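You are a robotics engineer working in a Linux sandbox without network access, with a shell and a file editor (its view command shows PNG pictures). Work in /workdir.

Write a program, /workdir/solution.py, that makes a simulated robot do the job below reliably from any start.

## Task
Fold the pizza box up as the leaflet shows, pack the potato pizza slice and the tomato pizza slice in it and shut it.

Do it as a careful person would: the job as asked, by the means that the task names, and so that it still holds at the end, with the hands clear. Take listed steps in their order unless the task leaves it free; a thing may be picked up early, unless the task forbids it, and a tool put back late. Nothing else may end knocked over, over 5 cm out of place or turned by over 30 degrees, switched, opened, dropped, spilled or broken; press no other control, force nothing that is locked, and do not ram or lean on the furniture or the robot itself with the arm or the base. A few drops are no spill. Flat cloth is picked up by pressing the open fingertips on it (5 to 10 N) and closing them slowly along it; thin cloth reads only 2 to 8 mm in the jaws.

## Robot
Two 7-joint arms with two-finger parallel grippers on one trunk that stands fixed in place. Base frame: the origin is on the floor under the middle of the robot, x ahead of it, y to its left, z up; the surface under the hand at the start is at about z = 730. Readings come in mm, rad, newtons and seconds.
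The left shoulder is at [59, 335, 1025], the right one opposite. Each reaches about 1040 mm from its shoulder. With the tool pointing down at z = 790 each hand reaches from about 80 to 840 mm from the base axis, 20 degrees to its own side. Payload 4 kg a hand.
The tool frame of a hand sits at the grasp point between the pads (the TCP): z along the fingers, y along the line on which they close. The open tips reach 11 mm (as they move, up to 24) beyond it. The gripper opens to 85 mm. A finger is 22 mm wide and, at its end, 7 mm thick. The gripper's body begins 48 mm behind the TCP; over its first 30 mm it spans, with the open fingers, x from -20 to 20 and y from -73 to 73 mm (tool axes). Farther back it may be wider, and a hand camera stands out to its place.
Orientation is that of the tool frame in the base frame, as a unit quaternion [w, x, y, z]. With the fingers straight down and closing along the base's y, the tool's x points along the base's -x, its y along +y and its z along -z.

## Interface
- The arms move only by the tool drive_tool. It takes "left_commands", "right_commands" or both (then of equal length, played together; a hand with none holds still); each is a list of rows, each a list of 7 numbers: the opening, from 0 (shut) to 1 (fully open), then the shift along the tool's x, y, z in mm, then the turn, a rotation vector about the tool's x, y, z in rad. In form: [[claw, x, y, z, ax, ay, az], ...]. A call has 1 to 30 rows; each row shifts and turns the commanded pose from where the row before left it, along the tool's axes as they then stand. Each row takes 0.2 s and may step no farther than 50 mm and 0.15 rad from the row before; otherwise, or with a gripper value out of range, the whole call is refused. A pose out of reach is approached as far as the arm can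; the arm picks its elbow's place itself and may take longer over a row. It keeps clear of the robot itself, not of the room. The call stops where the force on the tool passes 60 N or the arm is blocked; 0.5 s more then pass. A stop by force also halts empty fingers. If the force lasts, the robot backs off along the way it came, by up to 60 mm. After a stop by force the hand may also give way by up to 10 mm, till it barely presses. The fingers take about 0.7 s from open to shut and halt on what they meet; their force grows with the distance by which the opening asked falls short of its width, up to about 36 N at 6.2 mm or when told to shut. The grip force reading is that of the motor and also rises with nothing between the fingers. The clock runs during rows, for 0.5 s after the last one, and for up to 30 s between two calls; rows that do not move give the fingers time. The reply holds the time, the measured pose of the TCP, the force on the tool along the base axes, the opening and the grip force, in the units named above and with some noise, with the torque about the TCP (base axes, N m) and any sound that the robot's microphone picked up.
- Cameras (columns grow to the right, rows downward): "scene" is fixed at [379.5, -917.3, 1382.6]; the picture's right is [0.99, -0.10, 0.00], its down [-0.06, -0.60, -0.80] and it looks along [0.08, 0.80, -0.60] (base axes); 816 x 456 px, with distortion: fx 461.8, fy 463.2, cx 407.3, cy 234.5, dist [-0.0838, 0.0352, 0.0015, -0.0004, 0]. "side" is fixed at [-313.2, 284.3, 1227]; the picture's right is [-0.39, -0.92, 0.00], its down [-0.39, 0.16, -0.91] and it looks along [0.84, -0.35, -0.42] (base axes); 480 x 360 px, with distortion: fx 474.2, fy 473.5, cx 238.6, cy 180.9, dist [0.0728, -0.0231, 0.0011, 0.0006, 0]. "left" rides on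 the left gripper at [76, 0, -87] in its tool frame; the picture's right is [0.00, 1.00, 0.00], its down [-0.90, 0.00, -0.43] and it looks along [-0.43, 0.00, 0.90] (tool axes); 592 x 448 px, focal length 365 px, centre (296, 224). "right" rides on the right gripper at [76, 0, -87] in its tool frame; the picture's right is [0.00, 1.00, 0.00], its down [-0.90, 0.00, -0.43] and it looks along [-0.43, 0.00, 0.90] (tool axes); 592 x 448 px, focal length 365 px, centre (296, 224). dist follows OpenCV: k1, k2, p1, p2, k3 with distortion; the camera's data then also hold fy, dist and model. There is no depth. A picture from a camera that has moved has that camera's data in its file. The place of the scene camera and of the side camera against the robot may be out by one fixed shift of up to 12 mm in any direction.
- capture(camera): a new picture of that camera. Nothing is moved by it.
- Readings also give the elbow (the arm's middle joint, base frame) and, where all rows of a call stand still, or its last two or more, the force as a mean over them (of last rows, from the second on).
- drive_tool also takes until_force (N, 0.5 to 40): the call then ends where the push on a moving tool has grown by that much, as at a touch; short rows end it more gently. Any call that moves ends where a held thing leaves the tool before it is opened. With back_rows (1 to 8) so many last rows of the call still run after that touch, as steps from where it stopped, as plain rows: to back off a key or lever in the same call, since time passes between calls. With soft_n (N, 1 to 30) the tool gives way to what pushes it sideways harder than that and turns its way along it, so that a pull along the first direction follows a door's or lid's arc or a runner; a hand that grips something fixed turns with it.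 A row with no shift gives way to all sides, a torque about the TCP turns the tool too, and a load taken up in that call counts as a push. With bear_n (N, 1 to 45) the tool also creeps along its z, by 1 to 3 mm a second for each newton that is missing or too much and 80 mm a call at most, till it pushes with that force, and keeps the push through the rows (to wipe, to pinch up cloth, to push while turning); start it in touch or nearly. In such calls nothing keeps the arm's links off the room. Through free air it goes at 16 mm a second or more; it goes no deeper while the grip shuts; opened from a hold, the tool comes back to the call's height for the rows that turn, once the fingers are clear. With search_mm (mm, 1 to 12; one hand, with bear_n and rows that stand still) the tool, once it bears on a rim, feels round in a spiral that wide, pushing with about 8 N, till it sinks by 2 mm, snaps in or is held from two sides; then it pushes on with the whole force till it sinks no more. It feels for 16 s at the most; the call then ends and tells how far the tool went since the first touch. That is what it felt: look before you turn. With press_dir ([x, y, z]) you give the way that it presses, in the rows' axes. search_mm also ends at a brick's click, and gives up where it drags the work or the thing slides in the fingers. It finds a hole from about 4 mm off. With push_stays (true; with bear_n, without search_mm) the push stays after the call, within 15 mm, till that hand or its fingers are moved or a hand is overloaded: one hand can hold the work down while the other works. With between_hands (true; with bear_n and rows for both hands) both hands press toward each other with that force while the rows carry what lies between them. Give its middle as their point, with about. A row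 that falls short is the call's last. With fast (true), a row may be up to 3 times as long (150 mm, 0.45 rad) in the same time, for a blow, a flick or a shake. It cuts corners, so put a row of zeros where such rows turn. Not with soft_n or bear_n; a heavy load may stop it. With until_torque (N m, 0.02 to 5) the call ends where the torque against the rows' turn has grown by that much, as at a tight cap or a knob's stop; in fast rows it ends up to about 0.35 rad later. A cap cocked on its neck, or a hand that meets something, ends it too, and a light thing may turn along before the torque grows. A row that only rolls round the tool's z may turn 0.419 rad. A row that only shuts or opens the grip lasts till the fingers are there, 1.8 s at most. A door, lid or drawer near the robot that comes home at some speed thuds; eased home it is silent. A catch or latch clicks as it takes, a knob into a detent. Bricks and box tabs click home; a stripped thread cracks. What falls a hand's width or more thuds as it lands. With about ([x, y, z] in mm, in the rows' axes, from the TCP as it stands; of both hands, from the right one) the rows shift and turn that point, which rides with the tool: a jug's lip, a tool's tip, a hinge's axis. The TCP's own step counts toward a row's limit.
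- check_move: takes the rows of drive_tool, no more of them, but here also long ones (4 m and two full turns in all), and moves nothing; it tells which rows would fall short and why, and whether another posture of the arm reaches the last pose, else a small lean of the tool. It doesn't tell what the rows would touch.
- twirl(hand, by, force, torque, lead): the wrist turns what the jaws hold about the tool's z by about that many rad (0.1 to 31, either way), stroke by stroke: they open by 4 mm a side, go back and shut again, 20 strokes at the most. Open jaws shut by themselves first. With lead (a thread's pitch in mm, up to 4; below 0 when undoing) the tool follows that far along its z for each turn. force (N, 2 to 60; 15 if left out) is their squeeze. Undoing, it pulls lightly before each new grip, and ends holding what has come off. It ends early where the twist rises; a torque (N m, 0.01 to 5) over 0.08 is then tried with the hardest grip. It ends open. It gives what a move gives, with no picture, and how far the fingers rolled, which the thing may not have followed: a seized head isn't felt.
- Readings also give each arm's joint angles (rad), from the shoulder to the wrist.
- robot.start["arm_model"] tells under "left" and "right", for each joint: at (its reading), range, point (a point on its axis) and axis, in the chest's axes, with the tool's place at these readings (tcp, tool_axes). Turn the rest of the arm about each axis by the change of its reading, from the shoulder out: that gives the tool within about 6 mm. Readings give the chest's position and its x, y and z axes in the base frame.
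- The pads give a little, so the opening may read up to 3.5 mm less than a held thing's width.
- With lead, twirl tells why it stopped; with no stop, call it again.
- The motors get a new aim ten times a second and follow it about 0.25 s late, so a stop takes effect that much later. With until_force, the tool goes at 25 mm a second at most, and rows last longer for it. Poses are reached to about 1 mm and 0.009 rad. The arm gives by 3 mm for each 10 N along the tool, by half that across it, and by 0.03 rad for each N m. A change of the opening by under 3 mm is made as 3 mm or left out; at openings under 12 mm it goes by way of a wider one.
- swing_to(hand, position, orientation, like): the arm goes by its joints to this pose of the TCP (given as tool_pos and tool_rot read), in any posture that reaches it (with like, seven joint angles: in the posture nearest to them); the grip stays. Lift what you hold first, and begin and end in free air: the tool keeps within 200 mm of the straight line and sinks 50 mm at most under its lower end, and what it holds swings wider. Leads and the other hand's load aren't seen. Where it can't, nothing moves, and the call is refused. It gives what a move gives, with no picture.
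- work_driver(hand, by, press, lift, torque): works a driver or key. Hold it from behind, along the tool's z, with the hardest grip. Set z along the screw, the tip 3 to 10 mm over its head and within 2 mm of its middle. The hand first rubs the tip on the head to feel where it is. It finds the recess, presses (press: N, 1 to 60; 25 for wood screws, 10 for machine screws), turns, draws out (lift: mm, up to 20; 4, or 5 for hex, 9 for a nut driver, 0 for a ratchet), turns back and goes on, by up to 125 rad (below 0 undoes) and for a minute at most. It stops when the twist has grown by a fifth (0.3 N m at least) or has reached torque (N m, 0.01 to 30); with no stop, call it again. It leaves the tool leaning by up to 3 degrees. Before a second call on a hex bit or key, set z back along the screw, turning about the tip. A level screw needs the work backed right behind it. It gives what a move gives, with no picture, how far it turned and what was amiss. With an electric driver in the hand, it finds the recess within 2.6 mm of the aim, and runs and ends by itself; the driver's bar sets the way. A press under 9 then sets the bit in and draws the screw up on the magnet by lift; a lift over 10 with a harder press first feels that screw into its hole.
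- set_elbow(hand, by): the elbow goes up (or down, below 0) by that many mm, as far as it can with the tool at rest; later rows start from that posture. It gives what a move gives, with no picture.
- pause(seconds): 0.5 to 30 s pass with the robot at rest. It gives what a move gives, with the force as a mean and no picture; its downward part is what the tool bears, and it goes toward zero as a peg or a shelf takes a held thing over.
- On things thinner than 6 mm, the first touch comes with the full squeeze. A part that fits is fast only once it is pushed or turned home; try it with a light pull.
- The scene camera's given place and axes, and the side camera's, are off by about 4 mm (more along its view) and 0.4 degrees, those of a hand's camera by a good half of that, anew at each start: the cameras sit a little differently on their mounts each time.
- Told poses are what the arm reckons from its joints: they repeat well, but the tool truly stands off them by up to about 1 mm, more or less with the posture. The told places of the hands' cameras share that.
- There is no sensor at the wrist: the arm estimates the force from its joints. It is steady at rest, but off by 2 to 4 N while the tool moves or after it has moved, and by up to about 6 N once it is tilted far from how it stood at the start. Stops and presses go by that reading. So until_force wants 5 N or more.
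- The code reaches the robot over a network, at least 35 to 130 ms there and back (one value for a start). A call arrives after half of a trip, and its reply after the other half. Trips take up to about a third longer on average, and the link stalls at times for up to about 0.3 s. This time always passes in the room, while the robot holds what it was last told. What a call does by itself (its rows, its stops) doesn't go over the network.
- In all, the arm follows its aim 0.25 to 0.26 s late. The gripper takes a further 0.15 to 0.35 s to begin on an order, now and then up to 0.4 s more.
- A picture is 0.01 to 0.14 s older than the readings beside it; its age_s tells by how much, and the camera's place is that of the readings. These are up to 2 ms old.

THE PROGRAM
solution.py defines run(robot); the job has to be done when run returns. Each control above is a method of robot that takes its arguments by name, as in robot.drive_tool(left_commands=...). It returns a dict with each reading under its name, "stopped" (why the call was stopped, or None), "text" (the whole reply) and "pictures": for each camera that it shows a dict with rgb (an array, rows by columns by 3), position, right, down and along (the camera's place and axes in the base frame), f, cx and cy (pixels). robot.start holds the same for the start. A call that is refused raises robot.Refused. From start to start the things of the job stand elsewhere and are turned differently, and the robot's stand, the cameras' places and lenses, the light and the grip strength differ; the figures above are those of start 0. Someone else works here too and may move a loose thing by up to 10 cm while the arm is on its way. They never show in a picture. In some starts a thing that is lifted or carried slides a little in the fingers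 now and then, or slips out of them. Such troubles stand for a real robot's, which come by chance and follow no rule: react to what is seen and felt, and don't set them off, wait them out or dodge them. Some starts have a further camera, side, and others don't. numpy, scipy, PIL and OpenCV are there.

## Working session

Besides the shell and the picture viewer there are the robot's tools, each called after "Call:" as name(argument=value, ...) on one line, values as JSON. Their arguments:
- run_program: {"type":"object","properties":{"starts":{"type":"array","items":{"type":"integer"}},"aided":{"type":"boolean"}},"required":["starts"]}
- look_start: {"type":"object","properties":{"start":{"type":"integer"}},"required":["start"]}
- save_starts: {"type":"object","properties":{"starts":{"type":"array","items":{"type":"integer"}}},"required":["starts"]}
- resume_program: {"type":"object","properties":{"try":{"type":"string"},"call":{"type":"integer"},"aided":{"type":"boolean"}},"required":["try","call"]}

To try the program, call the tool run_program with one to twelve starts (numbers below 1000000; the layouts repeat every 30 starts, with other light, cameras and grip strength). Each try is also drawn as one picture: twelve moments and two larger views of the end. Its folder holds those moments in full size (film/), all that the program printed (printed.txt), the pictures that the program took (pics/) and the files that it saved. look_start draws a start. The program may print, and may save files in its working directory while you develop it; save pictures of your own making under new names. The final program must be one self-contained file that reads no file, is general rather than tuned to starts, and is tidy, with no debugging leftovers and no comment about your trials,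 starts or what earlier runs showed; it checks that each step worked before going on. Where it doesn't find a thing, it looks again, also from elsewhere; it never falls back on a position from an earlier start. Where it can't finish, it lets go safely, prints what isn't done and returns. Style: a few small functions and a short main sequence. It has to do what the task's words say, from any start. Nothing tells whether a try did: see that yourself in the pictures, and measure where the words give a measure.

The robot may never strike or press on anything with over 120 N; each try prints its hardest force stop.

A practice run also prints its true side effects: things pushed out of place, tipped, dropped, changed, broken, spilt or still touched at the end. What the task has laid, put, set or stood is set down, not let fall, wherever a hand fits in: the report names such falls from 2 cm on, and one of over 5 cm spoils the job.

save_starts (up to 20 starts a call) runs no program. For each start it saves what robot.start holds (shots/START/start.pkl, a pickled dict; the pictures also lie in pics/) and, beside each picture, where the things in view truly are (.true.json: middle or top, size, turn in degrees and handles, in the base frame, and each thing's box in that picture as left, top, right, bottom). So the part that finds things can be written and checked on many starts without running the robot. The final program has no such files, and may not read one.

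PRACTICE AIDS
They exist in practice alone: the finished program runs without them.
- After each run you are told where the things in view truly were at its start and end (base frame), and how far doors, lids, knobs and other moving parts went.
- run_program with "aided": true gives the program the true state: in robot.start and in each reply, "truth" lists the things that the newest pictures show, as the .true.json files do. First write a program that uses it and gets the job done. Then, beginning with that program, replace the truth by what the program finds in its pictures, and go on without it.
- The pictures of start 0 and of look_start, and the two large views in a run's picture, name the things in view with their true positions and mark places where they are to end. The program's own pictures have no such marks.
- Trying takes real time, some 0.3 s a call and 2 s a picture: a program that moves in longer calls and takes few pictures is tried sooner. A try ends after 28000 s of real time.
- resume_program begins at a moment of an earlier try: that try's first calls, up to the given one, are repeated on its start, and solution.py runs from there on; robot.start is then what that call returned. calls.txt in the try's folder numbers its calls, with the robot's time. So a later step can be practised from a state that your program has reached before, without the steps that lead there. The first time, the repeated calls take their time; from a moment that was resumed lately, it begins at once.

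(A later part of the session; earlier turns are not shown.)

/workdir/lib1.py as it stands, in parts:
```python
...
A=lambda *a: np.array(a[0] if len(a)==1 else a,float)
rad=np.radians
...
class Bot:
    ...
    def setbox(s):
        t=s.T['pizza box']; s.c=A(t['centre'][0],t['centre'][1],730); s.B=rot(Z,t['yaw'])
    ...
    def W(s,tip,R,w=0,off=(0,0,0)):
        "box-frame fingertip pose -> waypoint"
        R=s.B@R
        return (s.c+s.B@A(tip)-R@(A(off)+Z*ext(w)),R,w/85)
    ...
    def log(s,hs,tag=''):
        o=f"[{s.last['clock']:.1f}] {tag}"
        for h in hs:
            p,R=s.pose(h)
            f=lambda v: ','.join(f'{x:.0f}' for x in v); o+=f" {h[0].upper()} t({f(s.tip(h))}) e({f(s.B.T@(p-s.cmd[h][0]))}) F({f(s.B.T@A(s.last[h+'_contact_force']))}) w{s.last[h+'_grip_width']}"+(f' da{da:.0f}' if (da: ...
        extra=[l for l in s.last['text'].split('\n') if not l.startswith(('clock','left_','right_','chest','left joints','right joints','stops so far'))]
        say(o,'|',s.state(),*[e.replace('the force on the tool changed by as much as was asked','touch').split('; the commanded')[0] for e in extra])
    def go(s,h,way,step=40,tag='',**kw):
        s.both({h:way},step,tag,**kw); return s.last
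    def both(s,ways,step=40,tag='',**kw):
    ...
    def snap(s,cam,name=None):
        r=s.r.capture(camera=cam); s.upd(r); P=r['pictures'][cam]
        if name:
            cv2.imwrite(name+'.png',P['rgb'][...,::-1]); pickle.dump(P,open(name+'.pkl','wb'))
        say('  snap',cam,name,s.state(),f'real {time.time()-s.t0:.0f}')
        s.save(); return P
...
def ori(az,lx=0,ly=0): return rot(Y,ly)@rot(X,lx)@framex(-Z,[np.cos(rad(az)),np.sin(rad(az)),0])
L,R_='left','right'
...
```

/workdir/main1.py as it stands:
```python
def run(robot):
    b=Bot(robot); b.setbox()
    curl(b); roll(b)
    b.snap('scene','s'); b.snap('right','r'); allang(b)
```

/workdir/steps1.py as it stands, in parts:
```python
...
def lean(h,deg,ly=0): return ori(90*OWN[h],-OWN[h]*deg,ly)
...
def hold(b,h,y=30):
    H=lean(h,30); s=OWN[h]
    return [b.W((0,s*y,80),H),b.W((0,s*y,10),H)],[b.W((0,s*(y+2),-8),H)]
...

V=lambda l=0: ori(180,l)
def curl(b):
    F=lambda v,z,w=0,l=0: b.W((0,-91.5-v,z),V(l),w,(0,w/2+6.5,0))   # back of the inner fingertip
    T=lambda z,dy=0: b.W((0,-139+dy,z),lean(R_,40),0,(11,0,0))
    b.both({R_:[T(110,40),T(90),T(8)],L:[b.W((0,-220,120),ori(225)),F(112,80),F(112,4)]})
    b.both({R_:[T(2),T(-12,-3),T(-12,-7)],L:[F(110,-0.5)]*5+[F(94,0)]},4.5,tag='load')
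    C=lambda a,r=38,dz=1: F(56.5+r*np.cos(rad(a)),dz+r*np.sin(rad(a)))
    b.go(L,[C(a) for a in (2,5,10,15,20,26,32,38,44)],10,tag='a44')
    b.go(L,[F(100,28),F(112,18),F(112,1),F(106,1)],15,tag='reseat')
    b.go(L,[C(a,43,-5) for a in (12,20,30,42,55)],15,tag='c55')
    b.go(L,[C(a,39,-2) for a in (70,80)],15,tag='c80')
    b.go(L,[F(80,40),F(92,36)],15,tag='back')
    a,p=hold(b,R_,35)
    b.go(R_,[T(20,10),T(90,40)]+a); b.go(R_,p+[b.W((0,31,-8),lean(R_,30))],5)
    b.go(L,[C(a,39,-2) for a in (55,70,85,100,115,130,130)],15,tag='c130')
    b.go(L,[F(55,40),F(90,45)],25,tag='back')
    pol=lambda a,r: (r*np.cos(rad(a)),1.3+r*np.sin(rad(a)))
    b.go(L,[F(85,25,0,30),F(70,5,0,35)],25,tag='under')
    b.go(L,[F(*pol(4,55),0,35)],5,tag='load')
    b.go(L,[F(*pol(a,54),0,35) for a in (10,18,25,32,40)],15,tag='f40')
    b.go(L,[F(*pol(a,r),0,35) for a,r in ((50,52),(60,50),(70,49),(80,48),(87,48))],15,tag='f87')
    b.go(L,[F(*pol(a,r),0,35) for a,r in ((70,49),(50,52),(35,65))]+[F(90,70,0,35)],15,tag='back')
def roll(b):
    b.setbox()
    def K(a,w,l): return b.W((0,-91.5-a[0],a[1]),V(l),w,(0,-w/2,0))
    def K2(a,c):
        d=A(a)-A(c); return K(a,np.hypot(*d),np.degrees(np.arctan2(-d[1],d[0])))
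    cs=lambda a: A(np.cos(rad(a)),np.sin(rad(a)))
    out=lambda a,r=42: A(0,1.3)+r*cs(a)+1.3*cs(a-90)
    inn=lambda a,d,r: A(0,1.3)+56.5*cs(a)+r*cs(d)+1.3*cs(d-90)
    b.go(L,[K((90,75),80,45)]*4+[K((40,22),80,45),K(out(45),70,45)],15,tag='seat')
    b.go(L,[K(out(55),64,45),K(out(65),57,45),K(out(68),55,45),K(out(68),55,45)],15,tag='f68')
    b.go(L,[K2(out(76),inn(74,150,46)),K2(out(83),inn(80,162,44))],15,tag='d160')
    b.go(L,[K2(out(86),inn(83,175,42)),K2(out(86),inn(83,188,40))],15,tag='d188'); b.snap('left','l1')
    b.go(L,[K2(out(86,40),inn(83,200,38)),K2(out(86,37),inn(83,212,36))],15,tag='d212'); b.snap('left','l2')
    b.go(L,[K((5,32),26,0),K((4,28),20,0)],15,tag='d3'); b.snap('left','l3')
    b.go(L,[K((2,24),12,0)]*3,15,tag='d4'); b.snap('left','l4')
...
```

```bash
cd /workdir && cut -c1-200 $(ls -d runs/* | tail -1)/log.txt
```

```text
resumed from /workdir/runs/017_start8/state.pkl
[108.6]  R t(-0,-147,17) e(-0,1,2) F(2,0,2) w0.0 L t(-0,-210,3) e(-0,-0,-1) F(-0,-1,-1) w0.0 |  box=0,0,1 y177 LFE=84 RFE=87 RS=71 LS=71 RBE=87 LBE=85
[111.1] load R t(-3,-150,9) e(-3,4,14) F(5,11,25) w0.0 L t(0,-205,0) e(0,-12,0) F(1,-17,6) w0.0 |  box=-2,-3,1 y177 RFE=92 LFE=90 LS=72
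[113.5] a44 L t(0,-195,28) e(0,-13,0) F(2,-18,7) w0.0 |  box=-2,-3,1 y177 WT=15 IW=20
[115.5] reseat L t(-1,-207,1) e(-1,-3,-0) F(-1,-5,1) w0.0 |  box=-2,-4,2 y177 WT=1 IW=3
[117.0] c55 L t(-0,-191,33) e(-0,-11,3) F(3,-17,10) w0.0 |  box=-2,-4,2 y177 WT=12 IW=34
[118.0] c80 L t(-2,-180,38) e(-2,-18,2) F(3,-26,9) w0.0 |  box=-4,-2,2 y177 WT=5 IW=54 LFE=92 RFE=94
[119.1] back L t(0,-191,35) e(0,-0,-1) F(-2,-2,-2) w0.0 |  box=-4,-3,1 y177 WT=8 IW=41 RFE=91 LFE=90
[121.8]  R t(1,36,11) e(1,1,1) F(2,-1,2) w0.0 |  box=-2,-1,2 y177 IW=24 WT=0 LFE=84 RFE=87
[123.6]  R t(-0,36,8) e(-0,5,16) F(10,8,33) w0.0 |  box=-3,-1,1 y177
[125.5] c130 L t(-0,-130,28) e(-0,-0,-0) F(-1,-1,-0) w0.0 |  box=-3,-2,1 y177
[126.9] back L t(0,-188,45) e(0,-0,0) F(-1,1,0) w0.0 |  box=-4,-2,1 y177
[128.7] under L t(-2,-170,5) e(-2,-3,4) F(0,-7,8) w0.0 |  box=-4,-2,1 y177 IW=5 WT=-5
[130.1] load L t(-3,-155,5) e(-3,-3,4) F(-2,-7,5) w0.0 |  box=-4,-2,1 y177
[131.7] f40 L t(-0,-139,32) e(-0,-1,-0) F(-1,-3,-2) w0.0 |  box=-4,-2,1 y177 IW=15 WT=-2
[133.2] f87 L t(-0,-100,45) e(-0,-0,-0) F(-1,-4,-2) w0.0 |  box=-4,-2,1 y177
[135.6] back L t(0,-188,66) e(0,-1,0) F(-0,-2,-1) w0.0 |  box=-4,-3,1 y177
[139.0] seat L t(-0,-98,55) e(-0,0,-0) F(-1,-4,-1) w71.0 |  box=0,0,1 y177
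[140.4] f68 L t(-0,-90,59) e(-0,-0,-0) F(-1,-4,-2) w55.8 |  box=0,0,1 y177
[141.8] d160 L t(-0,-79,58) e(-0,0,0) F(-1,-3,-1) w47.6 |  box=0,0,1 y177
[143.1] d188 L t(-1,-77,48) e(-1,-0,0) F(-0,-3,-0) w38.2 |  box=0,0,1 y177
  snap left l1  box=0,0,1 y177 real 77
[144.9] d212 L t(0,-82,37) e(0,-0,-1) F(0,0,-1) w28.5 |  box=0,0,1 y177
  snap left l2  box=0,0,1 y177 real 81
[146.7] d3 L t(-0,-85,29) e(-0,0,1) F(0,-1,0) w20.3 |  box=0,0,1 y177
  snap left l3  box=0,0,1 y177 real 85
[148.0] d4 L t(0,-87,25) e(0,-0,1) F(0,-1,-0) w12.5 |  box=-1,-0,1 y177
  snap left l4  box=-1,-0,1 y177 real 87
[149.6] shut L t(-0,-89,24) e(-0,-0,0) F(-0,-1,-0) w0.0 |  box=-1,-0,1 y177
  snap left l5  box=-1,-0,1 y177 real 91
  snap scene s  box=-1,-0,1 y177 real 92
  snap right r  box=-1,-0,1 y177 real 93
ANG LS=73 RS=72 LFE=84 RFE=87 LBE=85 RBE=87 FW=0 WT=-2 IW=15 BW=0 LID=-0 LW=0 RW=0
```

```bash
cd /workdir && python3 - <<'E'
s=open('steps1.py').read()
a=s.index("    T=lambda z,dy=0"); c=s.index("    b.go(L,[F(55,40),F(90,45)],25,tag='back')")
s=s[:a]+'''    T=lambda z,dy=0: b.W((0,-146+dy,z),lean(R_,42),0,(11,0,0))
    b.both({R_:[T(110,40),T(90),T(8)],L:[b.W((0,-220,120),ori(225)),F(112,80),F(112,4)]})
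    b.both({R_:[T(2),T(-13)],L:[F(110,-0.5)]*5+[F(96,0)]},4.5,tag='load')
    C=lambda a,r=39.5,dz=1: F(56.5+r*np.cos(rad(a)),dz+r*np.sin(rad(a)))
    b.go(L,[C(a) for a in (2,5,10,15,20,26,32,38)],10,tag='a38')
    b.go(L,[C(a) for a in (44,50)],10,tag='a50')
    b.go(L,[F(100,28),F(112,18),F(112,1),F(105,1)],15,tag='reseat')
    a,p=hold(b,R_,35)
    b.go(R_,[T(20,10),T(90,40)]+a); b.go(R_,p,5)
    b.go(L,[C(a,43,-5) for a in (16,24,32,42,55)],15,tag='c55')
    b.go(L,[C(a,39,-2) for a in (70,85,100,115,130,130)],15,tag='c130')
'''+s[c:]
open('steps1.py','w').write(s)
E
cat lib1.py steps1.py main1.py > solution.py
```

```text
(no output)
```

Call:
resume_program(try="017_start8", call=45, aided=true)

```text
start 8: the program ran to its end; ended at 148 s after 30 calls; force stops 0; side effects: pizza box is still touched; picture: runs/024_start8/film.png
truly, at the start (base frame, mm): pizza box middle [477.0, -117.0, 731.0], turned 177.0 degrees; potato pizza slice middle [441.0, 232.0, 754.0], turned -17.0 degrees; pizza box inside top [477.0, -119.0, 733.0], turned 177.0 degrees; tomato pizza slice middle [526.0, 202.0, 754.0], turned -22.0 degrees; small serving board middle [483.0, 217.0, 736.0], turned -19.0 degrees; pizza box inner wall middle [486.0, 56.0, 731.0], turned to 0.0 degrees (shut 90.0, open 0.0); pizza box left side middle [588.0, -123.0, 731.0], turned to 0.0 degrees (shut 90.0, open 0.0); pizza box back wall middle [471.0, -234.0, 731.0], turned to -0.0 degrees (shut 90.0, open 0.0); pizza box left back ear middle [582.0, -239.0, 731.0], turned to 0.0 degrees (shut 90.0, open 0.0); pizza box wall top middle [484.0, 28.0, 731.0], turned to -0.0 degrees (shut 90.0, open 0.0); pizza box front wall middle [483.0, 0.0, 731.0], turned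 to -0.0 degrees (shut 90.0, open 0.0); pizza box right side middle [365.0, -111.0, 731.0], turned to 0.0 degrees (shut 90.0, open 0.0); pizza box left front ear middle [594.0, -5.0, 731.0], turned to -0.0 degrees (shut 90.0, open 0.0); pizza box right back ear middle [360.0, -228.0, 731.0], turned to 0.0 degrees (shut 90.0, open 0.0); pizza box lid middle [465.0, -345.0, 731.0], turned to 0.0 degrees (shut 90.0, open 0.0); pizza box right front ear middle [371.0, 6.0, 731.0], turned to -0.0 degrees (shut 90.0, open 0.0)
truly, at the end (base frame, mm): pizza box middle [479.0, -127.0, 731.0], turned 177.0 degrees; potato pizza slice middle [441.0, 232.0, 754.0], turned -17.0 degrees; pizza box inside top [479.0, -129.0, 733.0], turned 177.0 degrees; tomato pizza slice middle [526.0, 202.0, 754.0], turned -22.0 degrees; pizza box front wall middle [485.0, -11.0, 737.0], turned to 11.6 degrees (shut 90.0, open 0.0); pizza box inner wall middle [487.0, 22.0, 768.0], turned to 72.6 degrees (shut 90.0, open 0.0); pizza box wall top middle [487.0, 17.0, 742.0], turned to 0.4 degrees (shut 90.0, open 0.0); pizza box right front ear middle [417.0, -34.0, 765.0], turned to 86.6 degrees (shut 90.0, open 0.0); pizza box left front ear middle [551.0, -40.0, 764.0], turned to 84.0 degrees (shut 90.0, open 0.0); pizza box back wall middle [473.0, -244.0, 731.0], turned to 0.2 degrees (shut 90.0, open 0.0); pizza box right back ear middle [407.0, -213.0, 764.0], turned to 87.4 degrees (shut 90.0, open 0.0); pizza box left back ear middle [542.0, -222.0, 764.0], turned to 84.9 degrees (shut 90.0, open 0.0); pizza box right side middle [385.0, -122.0, 755.0], turned to 71.3 degrees (shut 90.0, open 0.0); pizza box left side middle [574.0, -132.0, 755.0], turned to 71.4 degrees (shut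 90.0, open 0.0); pizza box lid middle [467.0, -355.0, 732.0], turned to -0.2 degrees (shut 90.0, open 0.0); pizza box right lid wing middle [366.0, -353.0, 732.0], turned to 0.2 degrees (shut 90.0, open 0.0)
truly, parts that move: pizza box inner wall turns from 90 (shut) to 0 (open) degrees: 0 at the start, 0 to 129.5 on the way, 72.6 at the end; pizza box left side turns from 90 (shut) to 0 (open) degrees: 0 at the start, 0 to 71.5 on the way, 71.4 at the end; pizza box back wall turns from 90 (shut) to 0 (open) degrees: -0 at the start, -0 to 0.2 on the way, 0.2 at the end; pizza box left back ear turns from 90 (shut) to 0 (open) degrees: 0 at the start, 0 to 84.9 on the way, 84.9 at the end; pizza box wall top turns from 90 (shut) to 0 (open) degrees: -0 at the start, -0.5 to 12.4 on the way, 0.4 at the end; pizza box front wall turns from 90 (shut) to 0 (open) degrees: -0 at the start, -0.3 to 22.9 on the way, 11.6 at the end; pizza box right side turns from 90 (shut) to 0 (open) degrees: 0 at the start, 0 to 71.3 on the way, 71.3 at the end; pizza box left front ear turns from 90 (shut) to 0 (open) degrees: -0 at the start, -0 to 87.8 on the way, 84 at the end
```

```bash
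cd /workdir && cut -c1-200 $(ls -d runs/* | tail -1)/log.txt | grep -v snap
```

```text
resumed from /workdir/runs/017_start8/state.pkl
[109.2]  R t(-0,-154,17) e(-0,0,2) F(2,0,2) w0.0 L t(-0,-210,4) e(-0,0,0) F(-0,-1,-1) w0.0 |  box=0,0,1 y177 RFE=87 LFE=84 RS=71 LS=71 RBE=87 LBE=85
[111.7] load R t(-1,-154,10) e(-1,0,15) F(7,6,25) w0.0 L t(1,-202,0) e(1,-8,0) F(1,-11,2) w0.0 |  box=0,0,1 y177 LFE=88 RFE=88
[113.9] a38 L t(1,-195,26) e(1,-9,0) F(2,-12,0) w0.0 |  box=0,0,1 y177 WT=7 IW=25
[114.9] a50 L t(1,-189,33) e(0,-8,2) F(3,-13,5) w0.0 |  box=0,0,1 y177 IW=37
[116.8] reseat L t(0,-208,1) e(0,-5,0) F(0,-7,2) w0.0 |  box=0,0,1 y177 WT=-0 IW=13
[119.4]  R t(1,36,12) e(1,1,2) F(1,-0,2) w0.0 |  box=1,5,2 y177 LFE=84 RFE=87
[120.7]  R t(0,36,8) e(0,-1,16) F(8,1,31) w0.0 |  box=1,5,1 y177
[122.3] c55 L t(0,-185,32) e(0,-6,2) F(2,-8,3) w0.0 |  box=-0,5,1 y177 IW=39 WT=12
[124.0] c130 L t(-0,-131,29) e(0,-1,1) F(-1,-3,1) w0.0 |  box=-0,5,1 y177 IW=117 WT=11 FW=2
[126.2] back L t(-1,-189,45) e(-1,-1,0) F(0,-0,0) w0.0 |  box=-0,5,1 y177 IW=58 WT=1
[127.9] under L t(-1,-168,3) e(-1,-1,2) F(-1,-4,2) w0.0 |  box=-0,5,1 y177
[129.3] load L t(-2,-156,3) e(-2,-4,1) F(-2,-9,5) w0.0 |  box=-0,5,1 y177 IW=65
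[130.8] f40 L t(-1,-141,31) e(-1,-3,-1) F(-2,-6,-3) w0.0 |  box=-0,5,1 y177 IW=80 WT=6 FW=19
[132.4] f87 L t(-1,-102,46) e(-1,-2,1) F(-1,-6,1) w0.0 |  box=-0,5,1 y177 IW=120 WT=9 FW=23
[135.5] back L t(-1,-188,66) e(-1,-1,0) F(-0,-3,-2) w0.0 |  box=-0,5,1 y177 IW=62 WT=1 FW=10
[139.1] seat L t(-1,-99,55) e(-1,-1,0) F(-2,-9,1) w70.6 |  box=0,0,1 y177 IW=128 FW=11 WT=9
[140.5] f68 L t(0,-90,59) e(0,-1,-0) F(-1,-6,-1) w55.8 |  box=0,0,1 y177 IW=130 FW=14 WT=8
[141.7] d160 L t(-0,-80,58) e(-0,-1,1) F(-0,-5,0) w47.6 |  box=0,0,1 y177 IW=127 FW=13 WT=6
[143.0] d188 L t(-1,-78,47) e(-1,-1,-1) F(0,-2,-1) w38.6 |  box=0,0,1 y177 FW=12 IW=73 WT=0
[144.3] d212 L t(-1,-82,39) e(-1,-0,-0) F(1,-1,-1) w28.1 |  box=0,0,1 y177
[145.5] d3 L t(0,-86,28) e(0,-0,-0) F(-1,-0,-0) w19.9 |  box=0,0,1 y177
[146.8] d4 L t(0,-88,24) e(0,-0,-0) F(-0,-0,0) w12.1 |  box=0,0,1 y177
[148.2] shut L t(-0,-89,24) e(-0,-1,-0) F(-0,-0,-1) w0.0 |  box=0,0,1 y177
ANG LS=71 RS=71 LFE=84 RFE=87 LBE=85 RBE=87 FW=12 WT=0 IW=73 BW=0 LID=-0 LW=0 RW=0
```

```bash
cd /workdir && python3 - <<'E'
s=open('steps1.py').read()
s=s[:s.index("V=lambda l=0")]+'''V=lambda l=0: ori(180,l)
cs=lambda a: A(np.cos(rad(a)),np.sin(rad(a)))
def curl(b):
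    def K(a,w,l): return b.W((0,-91.5-a[0],a[1]),V(l),w,(0,-w/2,0))
    T=lambda z,dy=0: b.W((0,-146+dy,z),lean(R_,42),0,(11,0,0))
    b.both({R_:[T(110,40),T(90),T(8)],L:[b.W((0,-220,120),ori(225)),K((112,80),25,8),K((112,5),25,8)]})
    b.both({R_:[T(2),T(-13)],L:[K((110,0.5),25,8)]*5+[K((96,1),25,8)]},4.5,tag='load')
    C=lambda a,r,dz,l,w=25: K(A(56.5,dz)+r*cs(a),w,l)
    b.go(L,[C(a,39.5,2,8) for a in (2,5,10,15,20,26,32,38,44,50)],10,tag='a50')
    b.go(L,[K((100,28),25,8),K((114,22),25,15)],15,tag='back')
    a,p=hold(b,R_,35)
    b.go(R_,[T(20,10),T(90,40)]+a); b.go(R_,p,5)
    b.go(L,[K((110,4),25,20),K((100,4),25,20)]+[C(a,42,-3,20) for a in (16,24,32,42,55)],15,tag='c55')
    b.go(L,[C(a,39,-1,20) for a in (70,85,100,115,128,128)],15,tag='c130')
    b.go(L,[C(a,42,0,20) for a in (100,75,55)]+[K((90,30),50,35)],25,tag='back')
    b.go(L,[K((80,20),50,40),K((66,6),50,40)],25,tag='under')
    b.go(L,[K(54*cs(6),50,40)],5,tag='load')
    b.go(L,[K(54*cs(a),52,40) for a in (12,18,25,32,40)],15,tag='f40')
    b.go(L,[K(54*cs(a),56,40) for a in (50,60,68)],15,tag='f65')
    b.go(L,[K(56*cs(a),65,40) for a in (50,35)]+[K((68,25),70,40),K((56,12),70,40)],15,tag='back')
def roll(b):
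    b.setbox()
    def K(a,w,l): return b.W((0,-91.5-a[0],a[1]),V(l),w,(0,-w/2,0))
    def K2(a,c):
        d=A(a)-A(c); return K(a,np.hypot(*d),np.degrees(np.arctan2(-d[1],d[0])))
    out=lambda a,r=42: A(0,1.3)+r*cs(a)+1.3*cs(a-90)
    inn=lambda a,d,r: A(0,1.3)+56.5*cs(a)+r*cs(d)+1.3*cs(d-90)
    b.go(L,[K(out(20),70,42),K(out(32),70,44),K(out(45),68,45)],15,tag='seat')
    b.go(L,[K(out(55),64,45),K(out(65),57,45),K(out(68),55,45),K(out(68),55,45)],15,tag='f68')
    b.go(L,[K2(out(76),inn(74,150,46)),K2(out(83),inn(80,162,44))],15,tag='d160')
    b.go(L,[K2(out(86),inn(83,175,42)),K2(out(86),inn(83,188,40))],15,tag='d188'); b.snap('left','l1')
    b.go(L,[K2(out(86,40),inn(83,200,38)),K2(out(86,37),inn(83,212,36))],15,tag='d212'); b.snap('left','l2')
    b.go(L,[K((5,32),26,0),K((4,28),20,0)],15,tag='d3'); b.snap('left','l3')
    b.go(L,[K((2,24),12,0)]*3,15,tag='d4'); b.snap('left','l4')
    b.go(L,[K((-3,24),0,0)]*4,15,tag='shut'); b.snap('left','l5')
'''
open('steps1.py','w').write(s)
E
cat lib1.py steps1.py main1.py > solution.py
cat > lg <<'E'
#!/bin/bash
# show newest log
d=$(ls -d /workdir/runs/${1:-}* | tail -1); cut -c1-${2:-200} $d/log.txt | grep -v '  snap' | sed 's/ |  box=/ |/'; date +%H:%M
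E
chmod +x lg
```

```text
(no output)
```

Call:
resume_program(try="017_start8", call=45, aided=true)

```text
start 8: the program ran to its end; ended at 145 s after 29 calls; force stops 0; side effects: pizza box is still touched; picture: runs/025_start8/film.png
truly, at the start (base frame, mm): pizza box middle [477.0, -117.0, 731.0], turned 177.0 degrees; potato pizza slice middle [441.0, 232.0, 754.0], turned -17.0 degrees; pizza box inside top [477.0, -119.0, 733.0], turned 177.0 degrees; tomato pizza slice middle [526.0, 202.0, 754.0], turned -22.0 degrees; small serving board middle [483.0, 217.0, 736.0], turned -19.0 degrees; pizza box inner wall middle [486.0, 56.0, 731.0], turned to 0.0 degrees (shut 90.0, open 0.0); pizza box left side middle [588.0, -123.0, 731.0], turned to 0.0 degrees (shut 90.0, open 0.0); pizza box back wall middle [471.0, -234.0, 731.0], turned to -0.0 degrees (shut 90.0, open 0.0); pizza box left back ear middle [582.0, -239.0, 731.0], turned to 0.0 degrees (shut 90.0, open 0.0); pizza box wall top middle [484.0, 28.0, 731.0], turned to -0.0 degrees (shut 90.0, open 0.0); pizza box front wall middle [483.0, 0.0, 731.0], turned to -0.0 degrees (shut 90.0, open 0.0); pizza box right side middle [365.0, -111.0, 731.0], turned to 0.0 degrees (shut 90.0, open 0.0); pizza box left front ear middle [594.0, -5.0, 731.0], turned to -0.0 degrees (shut 90.0, open 0.0); pizza box right back ear middle [360.0, -228.0, 731.0], turned to 0.0 degrees (shut 90.0, open 0.0); pizza box lid middle [465.0, -345.0, 731.0], turned to 0.0 degrees (shut 90.0, open 0.0); pizza box right front ear middle [371.0, 6.0, 731.0], turned to -0.0 degrees (shut 90.0, open 0.0)
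truly, at the end (base frame, mm): pizza box middle [480.0, -123.0, 731.0], turned 177.0 degrees; potato pizza slice middle [441.0, 232.0, 754.0], turned -17.0 degrees; pizza box inside top [480.0, -125.0, 733.0], turned 177.0 degrees; tomato pizza slice middle [526.0, 202.0, 754.0], turned -22.0 degrees; pizza box front wall middle [486.0, -6.0, 732.0], turned to -0.0 degrees (shut 90.0, open 0.0); pizza box right front ear middle [418.0, -29.0, 764.0], turned to 86.6 degrees (shut 90.0, open 0.0); pizza box left front ear middle [551.0, -35.0, 764.0], turned to 84.1 degrees (shut 90.0, open 0.0); pizza box wall top middle [488.0, 22.0, 732.0], turned to -0.1 degrees (shut 90.0, open 0.0); pizza box back wall middle [473.0, -239.0, 731.0], turned to 0.2 degrees (shut 90.0, open 0.0); pizza box right back ear middle [407.0, -209.0, 764.0], turned to 87.4 degrees (shut 90.0, open 0.0); pizza box left back ear middle [542.0, -217.0, 764.0], turned to 84.9 degrees (shut 90.0, open 0.0); pizza box inner wall middle [489.0, 50.0, 732.0], turned to 0.1 degrees (shut 90.0, open 0.0); pizza box right side middle [385.0, -118.0, 755.0], turned to 71.8 degrees (shut 90.0, open 0.0); pizza box left side middle [574.0, -128.0, 755.0], turned to 71.9 degrees (shut 90.0, open 0.0); pizza box lid middle [467.0, -351.0, 732.0], turned to -0.2 degrees (shut 90.0, open 0.0); pizza box right lid wing middle [366.0, -349.0, 732.0], turned to 0.2 degrees (shut 90.0, open 0.0)
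truly, parts that move: pizza box inner wall turns from 90 (shut) to 0 (open) degrees: 0 at the start, 0 to 0.1 on the way, 0.1 at the end; pizza box left side turns from 90 (shut) to 0 (open) degrees: 0 at the start, 0 to 71.9 on the way, 71.9 at the end; pizza box back wall turns from 90 (shut) to 0 (open) degrees: -0 at the start, -0 to 0.2 on the way, 0.2 at the end; pizza box left back ear turns from 90 (shut) to 0 (open) degrees: 0 at the start, 0 to 84.9 on the way, 84.9 at the end; pizza box wall top turns from 90 (shut) to 0 (open) degrees: -0 at the start, -0.1 to 0.1 on the way, -0.1 at the end; pizza box front wall turns from 90 (shut) to 0 (open) degrees: -0 at the start, -0.1 to 0.2 on the way, -0 at the end; pizza box right side turns from 90 (shut) to 0 (open) degrees: 0 at the start, 0 to 71.8 on the way, 71.8 at the end; pizza box left front ear turns from 90 (shut) to 0 (open) degrees: -0 at the start, -0 to 90.6 on the way, 84.1 at the end
```

```bash
cd /workdir && ./lg
```

```text
resumed from /workdir/runs/017_start8/state.pkl
[109.2]  R t(-1,-153,17) e(-0,1,2) F(3,1,2) w0.0 L t(-0,-191,7) e(-0,-0,0) F(-0,-2,-1) w25.0 |0,0,1 y177 LFE=84 RFE=87 RS=71 LS=71 RBE=87 LBE=85
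[111.7] load R t(-1,-154,10) e(-1,0,15) F(8,7,24) w0.0 L t(-0,-180,6) e(-0,-4,3) F(0,-9,5) w26.1 |0,0,1 y177 RFE=89 LFE=88
[114.3] a50 L t(0,-166,33) e(0,-5,-1) F(-0,-11,-4) w24.6 |0,-1,1 y177 RFE=92 LFE=91
[116.5] back L t(-0,-193,25) e(-0,0,-1) F(-0,-1,0) w25.0 |0,-1,2 y177 RFE=89 LFE=87
[119.0]  R t(0,36,12) e(0,1,2) F(2,-0,2) w0.0 |-0,1,2 y177 LFE=84 RFE=87
[120.3]  R t(-0,36,8) e(-0,-1,16) F(8,1,31) w0.0 |-0,1,1 y177
[122.5] c55 L t(0,-160,36) e(0,1,-0) F(0,-2,0) w25.0 |-0,1,1 y177
[124.4] c130 L t(1,-113,33) e(1,-0,-1) F(-1,-2,0) w25.0 |-0,1,1 y177
[126.4] back L t(1,-161,44) e(1,0,-0) F(-1,-3,-1) w49.9 |-0,1,1 y177
[127.3] under L t(0,-138,23) e(0,-0,1) F(-0,-4,2) w49.9 |-0,1,1 y177
[128.5] load L t(0,-127,23) e(0,-1,1) F(-2,-5,2) w49.9 |-0,1,1 y177
[130.1] f40 L t(0,-113,51) e(0,0,-0) F(-1,-4,-1) w52.6 |-0,1,1 y177
[131.2] f65 L t(0,-90,68) e(0,0,-0) F(-1,-5,-2) w56.2 |-0,1,1 y177
[133.7] back L t(-0,-121,35) e(-0,-1,0) F(-1,-4,-1) w69.8 |-0,1,1 y177
[135.6] seat L t(0,-98,55) e(0,-0,1) F(-2,-4,-1) w67.1 |0,0,1 y177
[136.9] f68 L t(0,-89,60) e(0,-0,1) F(-1,-4,-2) w55.4 |0,0,1 y177
[138.2] d160 L t(-0,-80,58) e(-0,-1,1) F(-0,-3,-0) w48.0 |-1,-0,1 y177
[139.8] d188 L t(0,-78,49) e(1,-0,0) F(0,-2,0) w37.8 |-1,-0,1 y177
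[141.0] d212 L t(-1,-82,40) e(-1,-0,1) F(1,-1,0) w28.1 |-1,-0,1 y177
[142.5] d3 L t(-0,-86,28) e(-0,-1,0) F(-0,-1,1) w19.9 |-1,-0,1 y177
[143.8] d4 L t(-0,-88,25) e(-0,-0,1) F(-0,-1,1) w12.1 |-1,-0,1 y177
[145.2] shut L t(-0,-89,24) e(-0,-0,0) F(-0,-1,0) w0.0 |-1,-0,1 y177
ANG LS=72 RS=72 LFE=84 RFE=87 LBE=85 RBE=87 FW=-0 WT=-0 IW=0 BW=0 LID=-0 LW=0 RW=0
14:45
```

```bash
cd /workdir && python3 - <<'E'
s=open('steps1.py').read()
a=s.index("    b.both({R_:[T(110,40)"); c=s.index("    a,p=hold(b,R_,35)")
s=s[:a]+'''    F=lambda a: b.W((0,-91.5-a[0],a[1]),V(0),0,(0,6.5,0))
    b.both({R_:[T(110,40),T(90),T(8)],L:[b.W((0,-220,120),ori(225)),F((112,80)),F((112,4))]})
    b.both({R_:[T(2),T(-13)],L:[F((110,-1))]*5+[F((96,-0.5))]},4.5,tag='load')
    b.go(L,[F(A(56.5,1)+39.5*cs(a)) for a in (2,5,10,15,20,26,32,38,44,50)],10,tag='a50')
    C=lambda a,r,dz,l,w=25: K(A(56.5,dz)+r*cs(a),w,l)
    b.go(L,[F((100,28)),F((116,22)),K((116,22),25,20)],15,tag='back')
'''+s[c:]
open('steps1.py','w').write(s)
E
cat lib1.py steps1.py main1.py > solution.py
```

```text
(no output)
```

Call:
resume_program(try="017_start8", call=45, aided=true)

```text
start 8: the program ran to its end; ended at 145 s after 29 calls; force stops 0; side effects: pizza box is still touched; pizza box roll is still touched; pizza box inner is still touched; picture: runs/026_start8/film.png
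truly, at the start (base frame, mm): pizza box middle [477.0, -117.0, 731.0], turned 177.0 degrees; potato pizza slice middle [441.0, 232.0, 754.0], turned -17.0 degrees; pizza box inside top [477.0, -119.0, 733.0], turned 177.0 degrees; tomato pizza slice middle [526.0, 202.0, 754.0], turned -22.0 degrees; small serving board middle [483.0, 217.0, 736.0], turned -19.0 degrees; pizza box inner wall middle [486.0, 56.0, 731.0], turned to 0.0 degrees (shut 90.0, open 0.0); pizza box left side middle [588.0, -123.0, 731.0], turned to 0.0 degrees (shut 90.0, open 0.0); pizza box back wall middle [471.0, -234.0, 731.0], turned to -0.0 degrees (shut 90.0, open 0.0); pizza box left back ear middle [582.0, -239.0, 731.0], turned to 0.0 degrees (shut 90.0, open 0.0); pizza box wall top middle [484.0, 28.0, 731.0], turned to -0.0 degrees (shut 90.0, open 0.0); pizza box front wall middle [483.0, 0.0, 731.0], turned to -0.0 degrees (shut 90.0, open 0.0); pizza box right side middle [365.0, -111.0, 731.0], turned to 0.0 degrees (shut 90.0, open 0.0); pizza box left front ear middle [594.0, -5.0, 731.0], turned to -0.0 degrees (shut 90.0, open 0.0); pizza box right back ear middle [360.0, -228.0, 731.0], turned to 0.0 degrees (shut 90.0, open 0.0); pizza box lid middle [465.0, -345.0, 731.0], turned to 0.0 degrees (shut 90.0, open 0.0); pizza box right front ear middle [371.0, 6.0, 731.0], turned to -0.0 degrees (shut 90.0, open 0.0)
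truly, at the end (base frame, mm): pizza box middle [480.0, -124.0, 731.0], turned 177.0 degrees; potato pizza slice middle [441.0, 232.0, 754.0], turned -17.0 degrees; pizza box inside top [480.0, -125.0, 733.0], turned 177.0 degrees; tomato pizza slice middle [526.0, 202.0, 754.0], turned -22.0 degrees; pizza box inner wall middle [484.0, -45.0, 792.0], turned to 86.3 degrees (shut 90.0, open 0.0); pizza box wall top middle [486.0, -21.0, 784.0], turned to 4.8 degrees (shut 90.0, open 0.0); pizza box front wall middle [485.0, -27.0, 756.0], turned to 77.7 degrees (shut 90.0, open 0.0); pizza box left front ear middle [550.0, -40.0, 764.0], turned to 91.9 degrees (shut 90.0, open 0.0); pizza box right front ear middle [420.0, -33.0, 764.0], turned to 92.3 degrees (shut 90.0, open 0.0); pizza box back wall middle [474.0, -240.0, 731.0], turned to 0.2 degrees (shut 90.0, open 0.0); pizza box right back ear middle [409.0, -210.0, 763.0], turned to 87.4 degrees (shut 90.0, open 0.0); pizza box left back ear middle [542.0, -218.0, 763.0], turned to 84.9 degrees (shut 90.0, open 0.0); pizza box right side middle [387.0, -119.0, 756.0], turned to 74.0 degrees (shut 90.0, open 0.0); pizza box left side middle [573.0, -129.0, 756.0], turned to 74.1 degrees (shut 90.0, open 0.0); pizza box lid middle [468.0, -352.0, 732.0], turned to -0.2 degrees (shut 90.0, open 0.0); pizza box right lid wing middle [366.0, -350.0, 732.0], turned to 0.2 degrees (shut 90.0, open 0.0)
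truly, parts that move: pizza box inner wall turns from 90 (shut) to 0 (open) degrees: 0 at the start, 0 to 103.4 on the way, 86.3 at the end; pizza box left side turns from 90 (shut) to 0 (open) degrees: 0 at the start, 0 to 74.1 on the way, 74.1 at the end; pizza box back wall turns from 90 (shut) to 0 (open) degrees: -0 at the start, -0 to 0.2 on the way, 0.2 at the end; pizza box left back ear turns from 90 (shut) to 0 (open) degrees: 0 at the start, 0 to 84.9 on the way, 84.9 at the end; pizza box wall top turns from 90 (shut) to 0 (open) degrees: -0 at the start, -4.6 to 23.8 on the way, 4.8 at the end; pizza box front wall turns from 90 (shut) to 0 (open) degrees: -0 at the start, -0.3 to 84 on the way, 77.7 at the end; pizza box right side turns from 90 (shut) to 0 (open) degrees: 0 at the start, 0 to 74 on the way, 74 at the end; pizza box left front ear turns from 90 (shut) to 0 (open) degrees: -0 at the start, -0 to 97.9 on the way, 91.9 at the end
```

```bash
cd /workdir && ./lg
```

```text
resumed from /workdir/runs/017_start8/state.pkl
[109.2]  R t(-0,-153,17) e(-0,1,2) F(2,-0,2) w0.0 L t(-1,-210,4) e(-1,-0,-0) F(-0,-1,-1) w0.0 |0,0,1 y177 RFE=87 LFE=84 RS=71 LS=71 RBE=87 LBE=85
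[111.7] load R t(-0,-154,10) e(-0,0,15) F(6,5,24) w0.0 L t(0,-202,0) e(0,-8,1) F(1,-13,4) w0.0 |0,0,1 y177 RFE=88 LFE=87
[114.3] a50 L t(0,-189,33) e(0,-8,2) F(1,-13,5) w0.0 |0,0,1 y177 WT=5 IW=38
[116.3] back L t(1,-196,26) e(1,0,-0) F(-1,-1,-1) w25.0 |0,0,1 y177 WT=-1 IW=14
[118.7]  R t(0,36,11) e(0,1,1) F(2,0,2) w0.0 |-0,1,2 y177 LFE=84 RFE=87
[120.0]  R t(-0,36,8) e(-0,-1,16) F(9,0,30) w0.0 |-0,1,1 y177
[122.2] c55 L t(-0,-164,37) e(-0,-3,1) F(-1,-6,-0) w25.7 |-0,1,1 y177 IW=33 WT=10 FW=6
[124.0] c130 L t(-1,-117,35) e(-1,-4,1) F(-0,-7,1) w25.7 |-0,1,1 y177 IW=103 WT=24 FW=10
[126.8] back L t(0,-162,44) e(0,-1,-0) F(-1,-3,-1) w49.9 |-0,1,1 y177 IW=51 WT=9 FW=1
[127.7] under L t(-0,-140,21) e(-0,-1,-1) F(-1,-3,-1) w49.9 |-0,1,1 y177
[128.9] load L t(-0,-130,21) e(-0,-4,-1) F(0,-9,0) w50.7 |-0,1,1 y177
[130.5] f40 L t(-1,-119,51) e(-1,-6,-1) F(-0,-12,-0) w51.1 |-1,1,1 y177 IW=54 WT=12 FW=30
[131.6] f65 L t(-1,-94,70) e(-1,-3,2) F(-1,-8,3) w57.3 |-1,2,1 y177 IW=55 WT=13 FW=64
[133.4] back L t(0,-122,35) e(0,-1,-0) F(-1,-3,-1) w70.6 |-1,2,1 y177 IW=51 WT=9 FW=28
[135.2] seat L t(-1,-99,54) e(-1,-1,0) F(-2,-5,-2) w67.5 |0,0,1 y177 FW=45
[136.6] f68 L t(-0,-92,59) e(-0,-3,-1) F(-2,-7,-3) w56.2 |0,0,1 y177 FW=64
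[138.6] d160 L t(-0,-85,57) e(-0,-5,-0) F(-1,-10,-0) w53.0 |0,0,1 y177 IW=68 WT=-3 FW=72
[139.9] d188 L t(-0,-80,49) e(-1,-2,-1) F(-2,-6,-0) w49.1 |0,0,1 y177 IW=88 WT=-5 FW=76 LFE=85
[141.0] d212 L t(-1,-74,47) e(-0,7,6) F(0,5,5) w48.8 |0,0,1 y177 IW=86 WT=-1 FW=84 LFE=98 RFE=98 LS=72
[142.2] d3 L t(-1,-76,46) e(-1,9,15) F(3,5,20) w48.8 |0,0,1 y177 WT=2 FW=83 LFE=97 RFE=97 RS=72
[143.4] d4 L t(-1,-78,45) e(-0,9,18) F(5,4,26) w48.8 |0,0,1 y177 WT=3 FW=80 LFE=94 RFE=94 LS=73
[144.9] shut L t(-1,-80,45) e(-1,8,18) F(5,3,26) w48.8 |0,0,1 y177 WT=5 FW=78 LFE=92 RFE=92 RS=74
ANG LS=74 RS=74 LFE=92 RFE=92 LBE=85 RBE=87 FW=78 WT=5 IW=86 BW=0 LID=-0 LW=0 RW=0
14:48
```

```bash
cd /workdir && python3 - <<'E'
s=open('steps1.py').read()
a=s.index("    b.go(L,[F((100,28))")
s=s[:a]+'''    b.go(L,[F((100,28)),F((118,22))],15,tag='back')
    a,p=hold(b,R_,35)
    b.go(R_,[T(20,10),T(90,40)]+a); b.go(R_,p,5)
    G=lambda a,r,dz: F(A(56.5,dz)+r*cs(a))
    b.go(L,[F((116,1)),F((105,1))]+[G(a,43,-5) for a in (16,24,32,42,55)],15,tag='c55')
    b.go(L,[G(a,38,-2) for a in (70,85,100,115,130,142,153,153,153)],15,tag='c150')
    b.go(L,[G(a,42,0) for a in (130,100,75)]+[K((95,35),60,35)],25,tag='back')
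    b.go(L,[K((80,20),60,40),K((66,6),60,40)],25,tag='under')
    b.go(L,[K(54*cs(6),60,40)],5,tag='load')
    b.go(L,[K(54*cs(a),60,40) for a in (12,18,25,32,40)],15,tag='f40')
    b.go(L,[K(54*cs(a),62,40) for a in (50,60,68)],15,tag='f65')
    b.go(L,[K(56*cs(a),65,40) for a in (50,35)]+[K((68,25),70,40),K((56,12),70,40)],15,tag='back')
def roll(b):
    b.setbox()
    def K(a,w,l): return b.W((0,-91.5-a[0],a[1]),V(l),w,(0,-w/2,0))
    def K2(a,c):
        d=A(a)-A(c); return K(a,np.hypot(*d),np.degrees(np.arctan2(-d[1],d[0])))
    out=lambda a,r=43: A(0,1.3)+r*cs(a)+1.3*cs(a-90)
    inn=lambda a,d,r: A(0,1.3)+56.5*cs(a)+r*cs(d)+1.3*cs(d-90)
    b.go(L,[K(out(20),70,42),K(out(32),70,46),K(out(45),68,50)],15,tag='seat')
    b.go(L,[K(out(55),66,52),K(out(68),65,53),K(out(82),65,53)],15,tag='f80')
    b.go(L,[K(out(84),42,53)]*3,15,tag='w42'); b.snap('left','l0')
    b.go(L,[K2(out(85),inn(82,165,37)),K2(out(85),inn(82,178,37))],15,tag='d178')
    b.go(L,[K2(out(85),inn(82,190,37))],15,tag='d190'); b.snap('left','l1')
    b.go(L,[K2(out(85,40),inn(82,202,36)),K2(out(85,37),inn(82,214,35))],15,tag='d214'); b.snap('left','l2')
    b.go(L,[K((5,32),26,0),K((4,28),20,0)],15,tag='d3'); b.snap('left','l3')
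    b.go(L,[K((2,24),12,0)]*3,15,tag='d4'); b.snap('left','l4')
    b.go(L,[K((-3,24),0,0)]*4,15,tag='shut'); b.snap('left','l5')
'''
open('steps1.py','w').write(s)
E
cat lib1.py steps1.py main1.py > solution.py
```

```text
(no output)
```

Call:
resume_program(try="017_start8", call=45, aided=true)

```text
start 8: the program ran to its end; ended at 148 s after 31 calls; force stops 0; side effects: pizza box is still touched; pizza box inner is still touched; picture: runs/027_start8/film.png
truly, at the start (base frame, mm): pizza box middle [477.0, -117.0, 731.0], turned 177.0 degrees; potato pizza slice middle [441.0, 232.0, 754.0], turned -17.0 degrees; pizza box inside top [477.0, -119.0, 733.0], turned 177.0 degrees; tomato pizza slice middle [526.0, 202.0, 754.0], turned -22.0 degrees; small serving board middle [483.0, 217.0, 736.0], turned -19.0 degrees; pizza box inner wall middle [486.0, 56.0, 731.0], turned to 0.0 degrees (shut 90.0, open 0.0); pizza box left side middle [588.0, -123.0, 731.0], turned to 0.0 degrees (shut 90.0, open 0.0); pizza box back wall middle [471.0, -234.0, 731.0], turned to -0.0 degrees (shut 90.0, open 0.0); pizza box left back ear middle [582.0, -239.0, 731.0], turned to 0.0 degrees (shut 90.0, open 0.0); pizza box wall top middle [484.0, 28.0, 731.0], turned to -0.0 degrees (shut 90.0, open 0.0); pizza box front wall middle [483.0, 0.0, 731.0], turned to -0.0 degrees (shut 90.0, open 0.0); pizza box right side middle [365.0, -111.0, 731.0], turned to 0.0 degrees (shut 90.0, open 0.0); pizza box left front ear middle [594.0, -5.0, 731.0], turned to -0.0 degrees (shut 90.0, open 0.0); pizza box right back ear middle [360.0, -228.0, 731.0], turned to 0.0 degrees (shut 90.0, open 0.0); pizza box lid middle [465.0, -345.0, 731.0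], turned to 0.0 degrees (shut 90.0, open 0.0); pizza box right front ear middle [371.0, 6.0, 731.0], turned to -0.0 degrees (shut 90.0, open 0.0)
truly, at the end (base frame, mm): pizza box middle [480.0, -124.0, 731.0], turned 177.0 degrees; potato pizza slice middle [441.0, 232.0, 754.0], turned -17.0 degrees; pizza box inside top [480.0, -126.0, 733.0], turned 177.0 degrees; tomato pizza slice middle [526.0, 202.0, 754.0], turned -22.0 degrees; pizza box wall top middle [484.0, -37.0, 785.0], turned to 11.6 degrees (shut 90.0, open 0.0); pizza box inner wall middle [483.0, -63.0, 787.0], turned to 76.3 degrees (shut 90.0, open 0.0); pizza box front wall middle [485.0, -34.0, 757.0], turned to 94.5 degrees (shut 90.0, open 0.0); pizza box back wall middle [473.0, -240.0, 731.0], turned to 0.2 degrees (shut 90.0, open 0.0); pizza box right back ear middle [411.0, -210.0, 761.0], turned to 87.4 degrees (shut 90.0, open 0.0); pizza box left back ear middle [539.0, -218.0, 761.0], turned to 84.9 degrees (shut 90.0, open 0.0); pizza box left front ear middle [549.0, -50.0, 761.0], turned to 112.4 degrees (shut 90.0, open 0.0); pizza box right front ear middle [419.0, -44.0, 761.0], turned to 112.7 degrees (shut 90.0, open 0.0); pizza box right side middle [388.0, -119.0, 756.0], turned to 78.5 degrees (shut 90.0, open 0.0); pizza box left side middle [571.0, -129.0, 756.0], turned to 78.5 degrees (shut 90.0, open 0.0); pizza box lid middle [467.0, -352.0, 732.0], turned to -0.2 degrees (shut 90.0, open 0.0); pizza box right lid wing middle [366.0, -350.0, 732.0], turned to 0.2 degrees (shut 90.0, open 0.0)
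truly, parts that move: pizza box inner wall turns from 90 (shut) to 0 (open) degrees: 0 at the start, 0 to 147.9 on the way, 76.3 at the end; pizza box left side turns from 90 (shut) to 0 (open) degrees: 0 at the start, 0 to 78.5 on the way, 78.5 at the end; pizza box back wall turns from 90 (shut) to 0 (open) degrees: -0 at the start, -0 to 0.2 on the way, 0.2 at the end; pizza box left back ear turns from 90 (shut) to 0 (open) degrees: 0 at the start, 0 to 84.9 on the way, 84.9 at the end; pizza box wall top turns from 90 (shut) to 0 (open) degrees: -0 at the start, -0.6 to 12.4 on the way, 11.6 at the end; pizza box front wall turns from 90 (shut) to 0 (open) degrees: -0 at the start, -0.3 to 94.7 on the way, 94.5 at the end; pizza box right side turns from 90 (shut) to 0 (open) degrees: 0 at the start, 0 to 78.5 on the way, 78.5 at the end; pizza box left front ear turns from 90 (shut) to 0 (open) degrees: -0 at the start, -0 to 112.4 on the way, 112.4 at the end
```

```bash
cd /workdir && ./lg | tail -n +4
```

```text
[114.3] a50 L t(0,-189,33) e(0,-9,1) F(2,-14,5) w0.0 |0,0,1 y177 WT=5 IW=37
[116.4] back L t(0,-217,22) e(1,-1,-0) F(-1,1,0) w0.0 |0,0,1 y177 WT=-1 IW=14
[118.9]  R t(-0,35,11) e(0,1,1) F(2,-0,1) w0.0 |1,1,2 y177 LFE=84 RFE=87
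[120.3]  R t(0,36,8) e(0,-1,16) F(8,1,31) w0.0 |-0,1,1 y177
[122.4] c55 L t(-1,-184,31) e(-1,-5,1) F(1,-6,4) w0.0 |-0,2,1 y177 IW=48 WT=12
[124.8] c150 L t(-1,-122,16) e(-1,-2,0) F(-2,-3,3) w0.0 |-0,2,1 y177 IW=148 WT=10
[127.1] back L t(0,-163,52) e(0,-1,-0) F(-1,-2,-1) w60.8 |-0,2,1 y177 IW=76 WT=1
[128.2] under L t(-0,-135,26) e(-0,-0,0) F(-2,-3,-1) w60.8 |-0,2,1 y177
[129.3] load L t(-1,-125,25) e(-1,-2,-0) F(-3,-7,1) w61.2 |-0,2,1 y177
[130.9] f40 L t(-1,-115,53) e(-1,-4,-1) F(-1,-8,-2) w61.6 |-0,2,1 y177 IW=79 WT=3 FW=29
[132.1] f65 L t(-1,-92,72) e(-1,-4,2) F(-1,-10,5) w61.6 |-0,2,1 y177 IW=84 FW=61
[134.0] back L t(0,-121,34) e(0,-0,-0) F(-1,-4,-0) w70.6 |-0,2,1 y177 IW=76 WT=1 FW=27
[135.8] seat L t(-0,-102,57) e(-0,-2,-0) F(-1,-4,-3) w67.5 |0,0,1 y177 FW=44
[137.5] f80 L t(-1,-81,70) e(-0,-2,0) F(-2,-8,-2) w65.1 |0,0,1 y177 FW=78
[138.7] w42 L t(-0,-87,60) e(-0,-2,-1) F(-1,-6,-2) w42.9 |0,0,1 y177 FW=80 LFE=86
[140.8] d178 L t(-0,-76,58) e(-0,3,6) F(-0,-3,8) w37.8 |0,0,1 y177 IW=75 FW=91 RFE=103 LFE=102 RS=73 LS=73
[141.8] d190 L t(-0,-73,59) e(-0,6,11) F(2,1,14) w36.3 |0,0,1 y177 IW=77 FW=94 RFE=108 LFE=107 RS=74 LS=74
[143.3] d214 L t(-1,-70,60) e(-0,12,22) F(6,6,30) w28.5 da3 |0,0,1 y177 IW=79 WT=3 RFE=110 LFE=109 RS=76 LS=76
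[144.9] d3 L t(-1,-73,59) e(-1,12,31) F(9,4,46) w20.7 |-1,-0,1 y177 WT=5 LFE=111 RFE=111 RS=77 LS=77
[146.1] d4 L t(-1,-77,59) e(-1,10,35) F(11,-0,53) w11.3 |-1,-0,1 y177 WT=7
[147.6] shut L t(-2,-81,59) e(-2,7,35) F(11,-4,53) w0.0 |-1,-0,1 y177 WT=11 IW=76 LFE=112 RFE=113 RS=78 LS=78
ANG LS=78 RS=78 LFE=112 RFE=113 LBE=85 RBE=87 FW=94 WT=12 IW=76 BW=0 LID=-0 LW=0 RW=0
14:51
```

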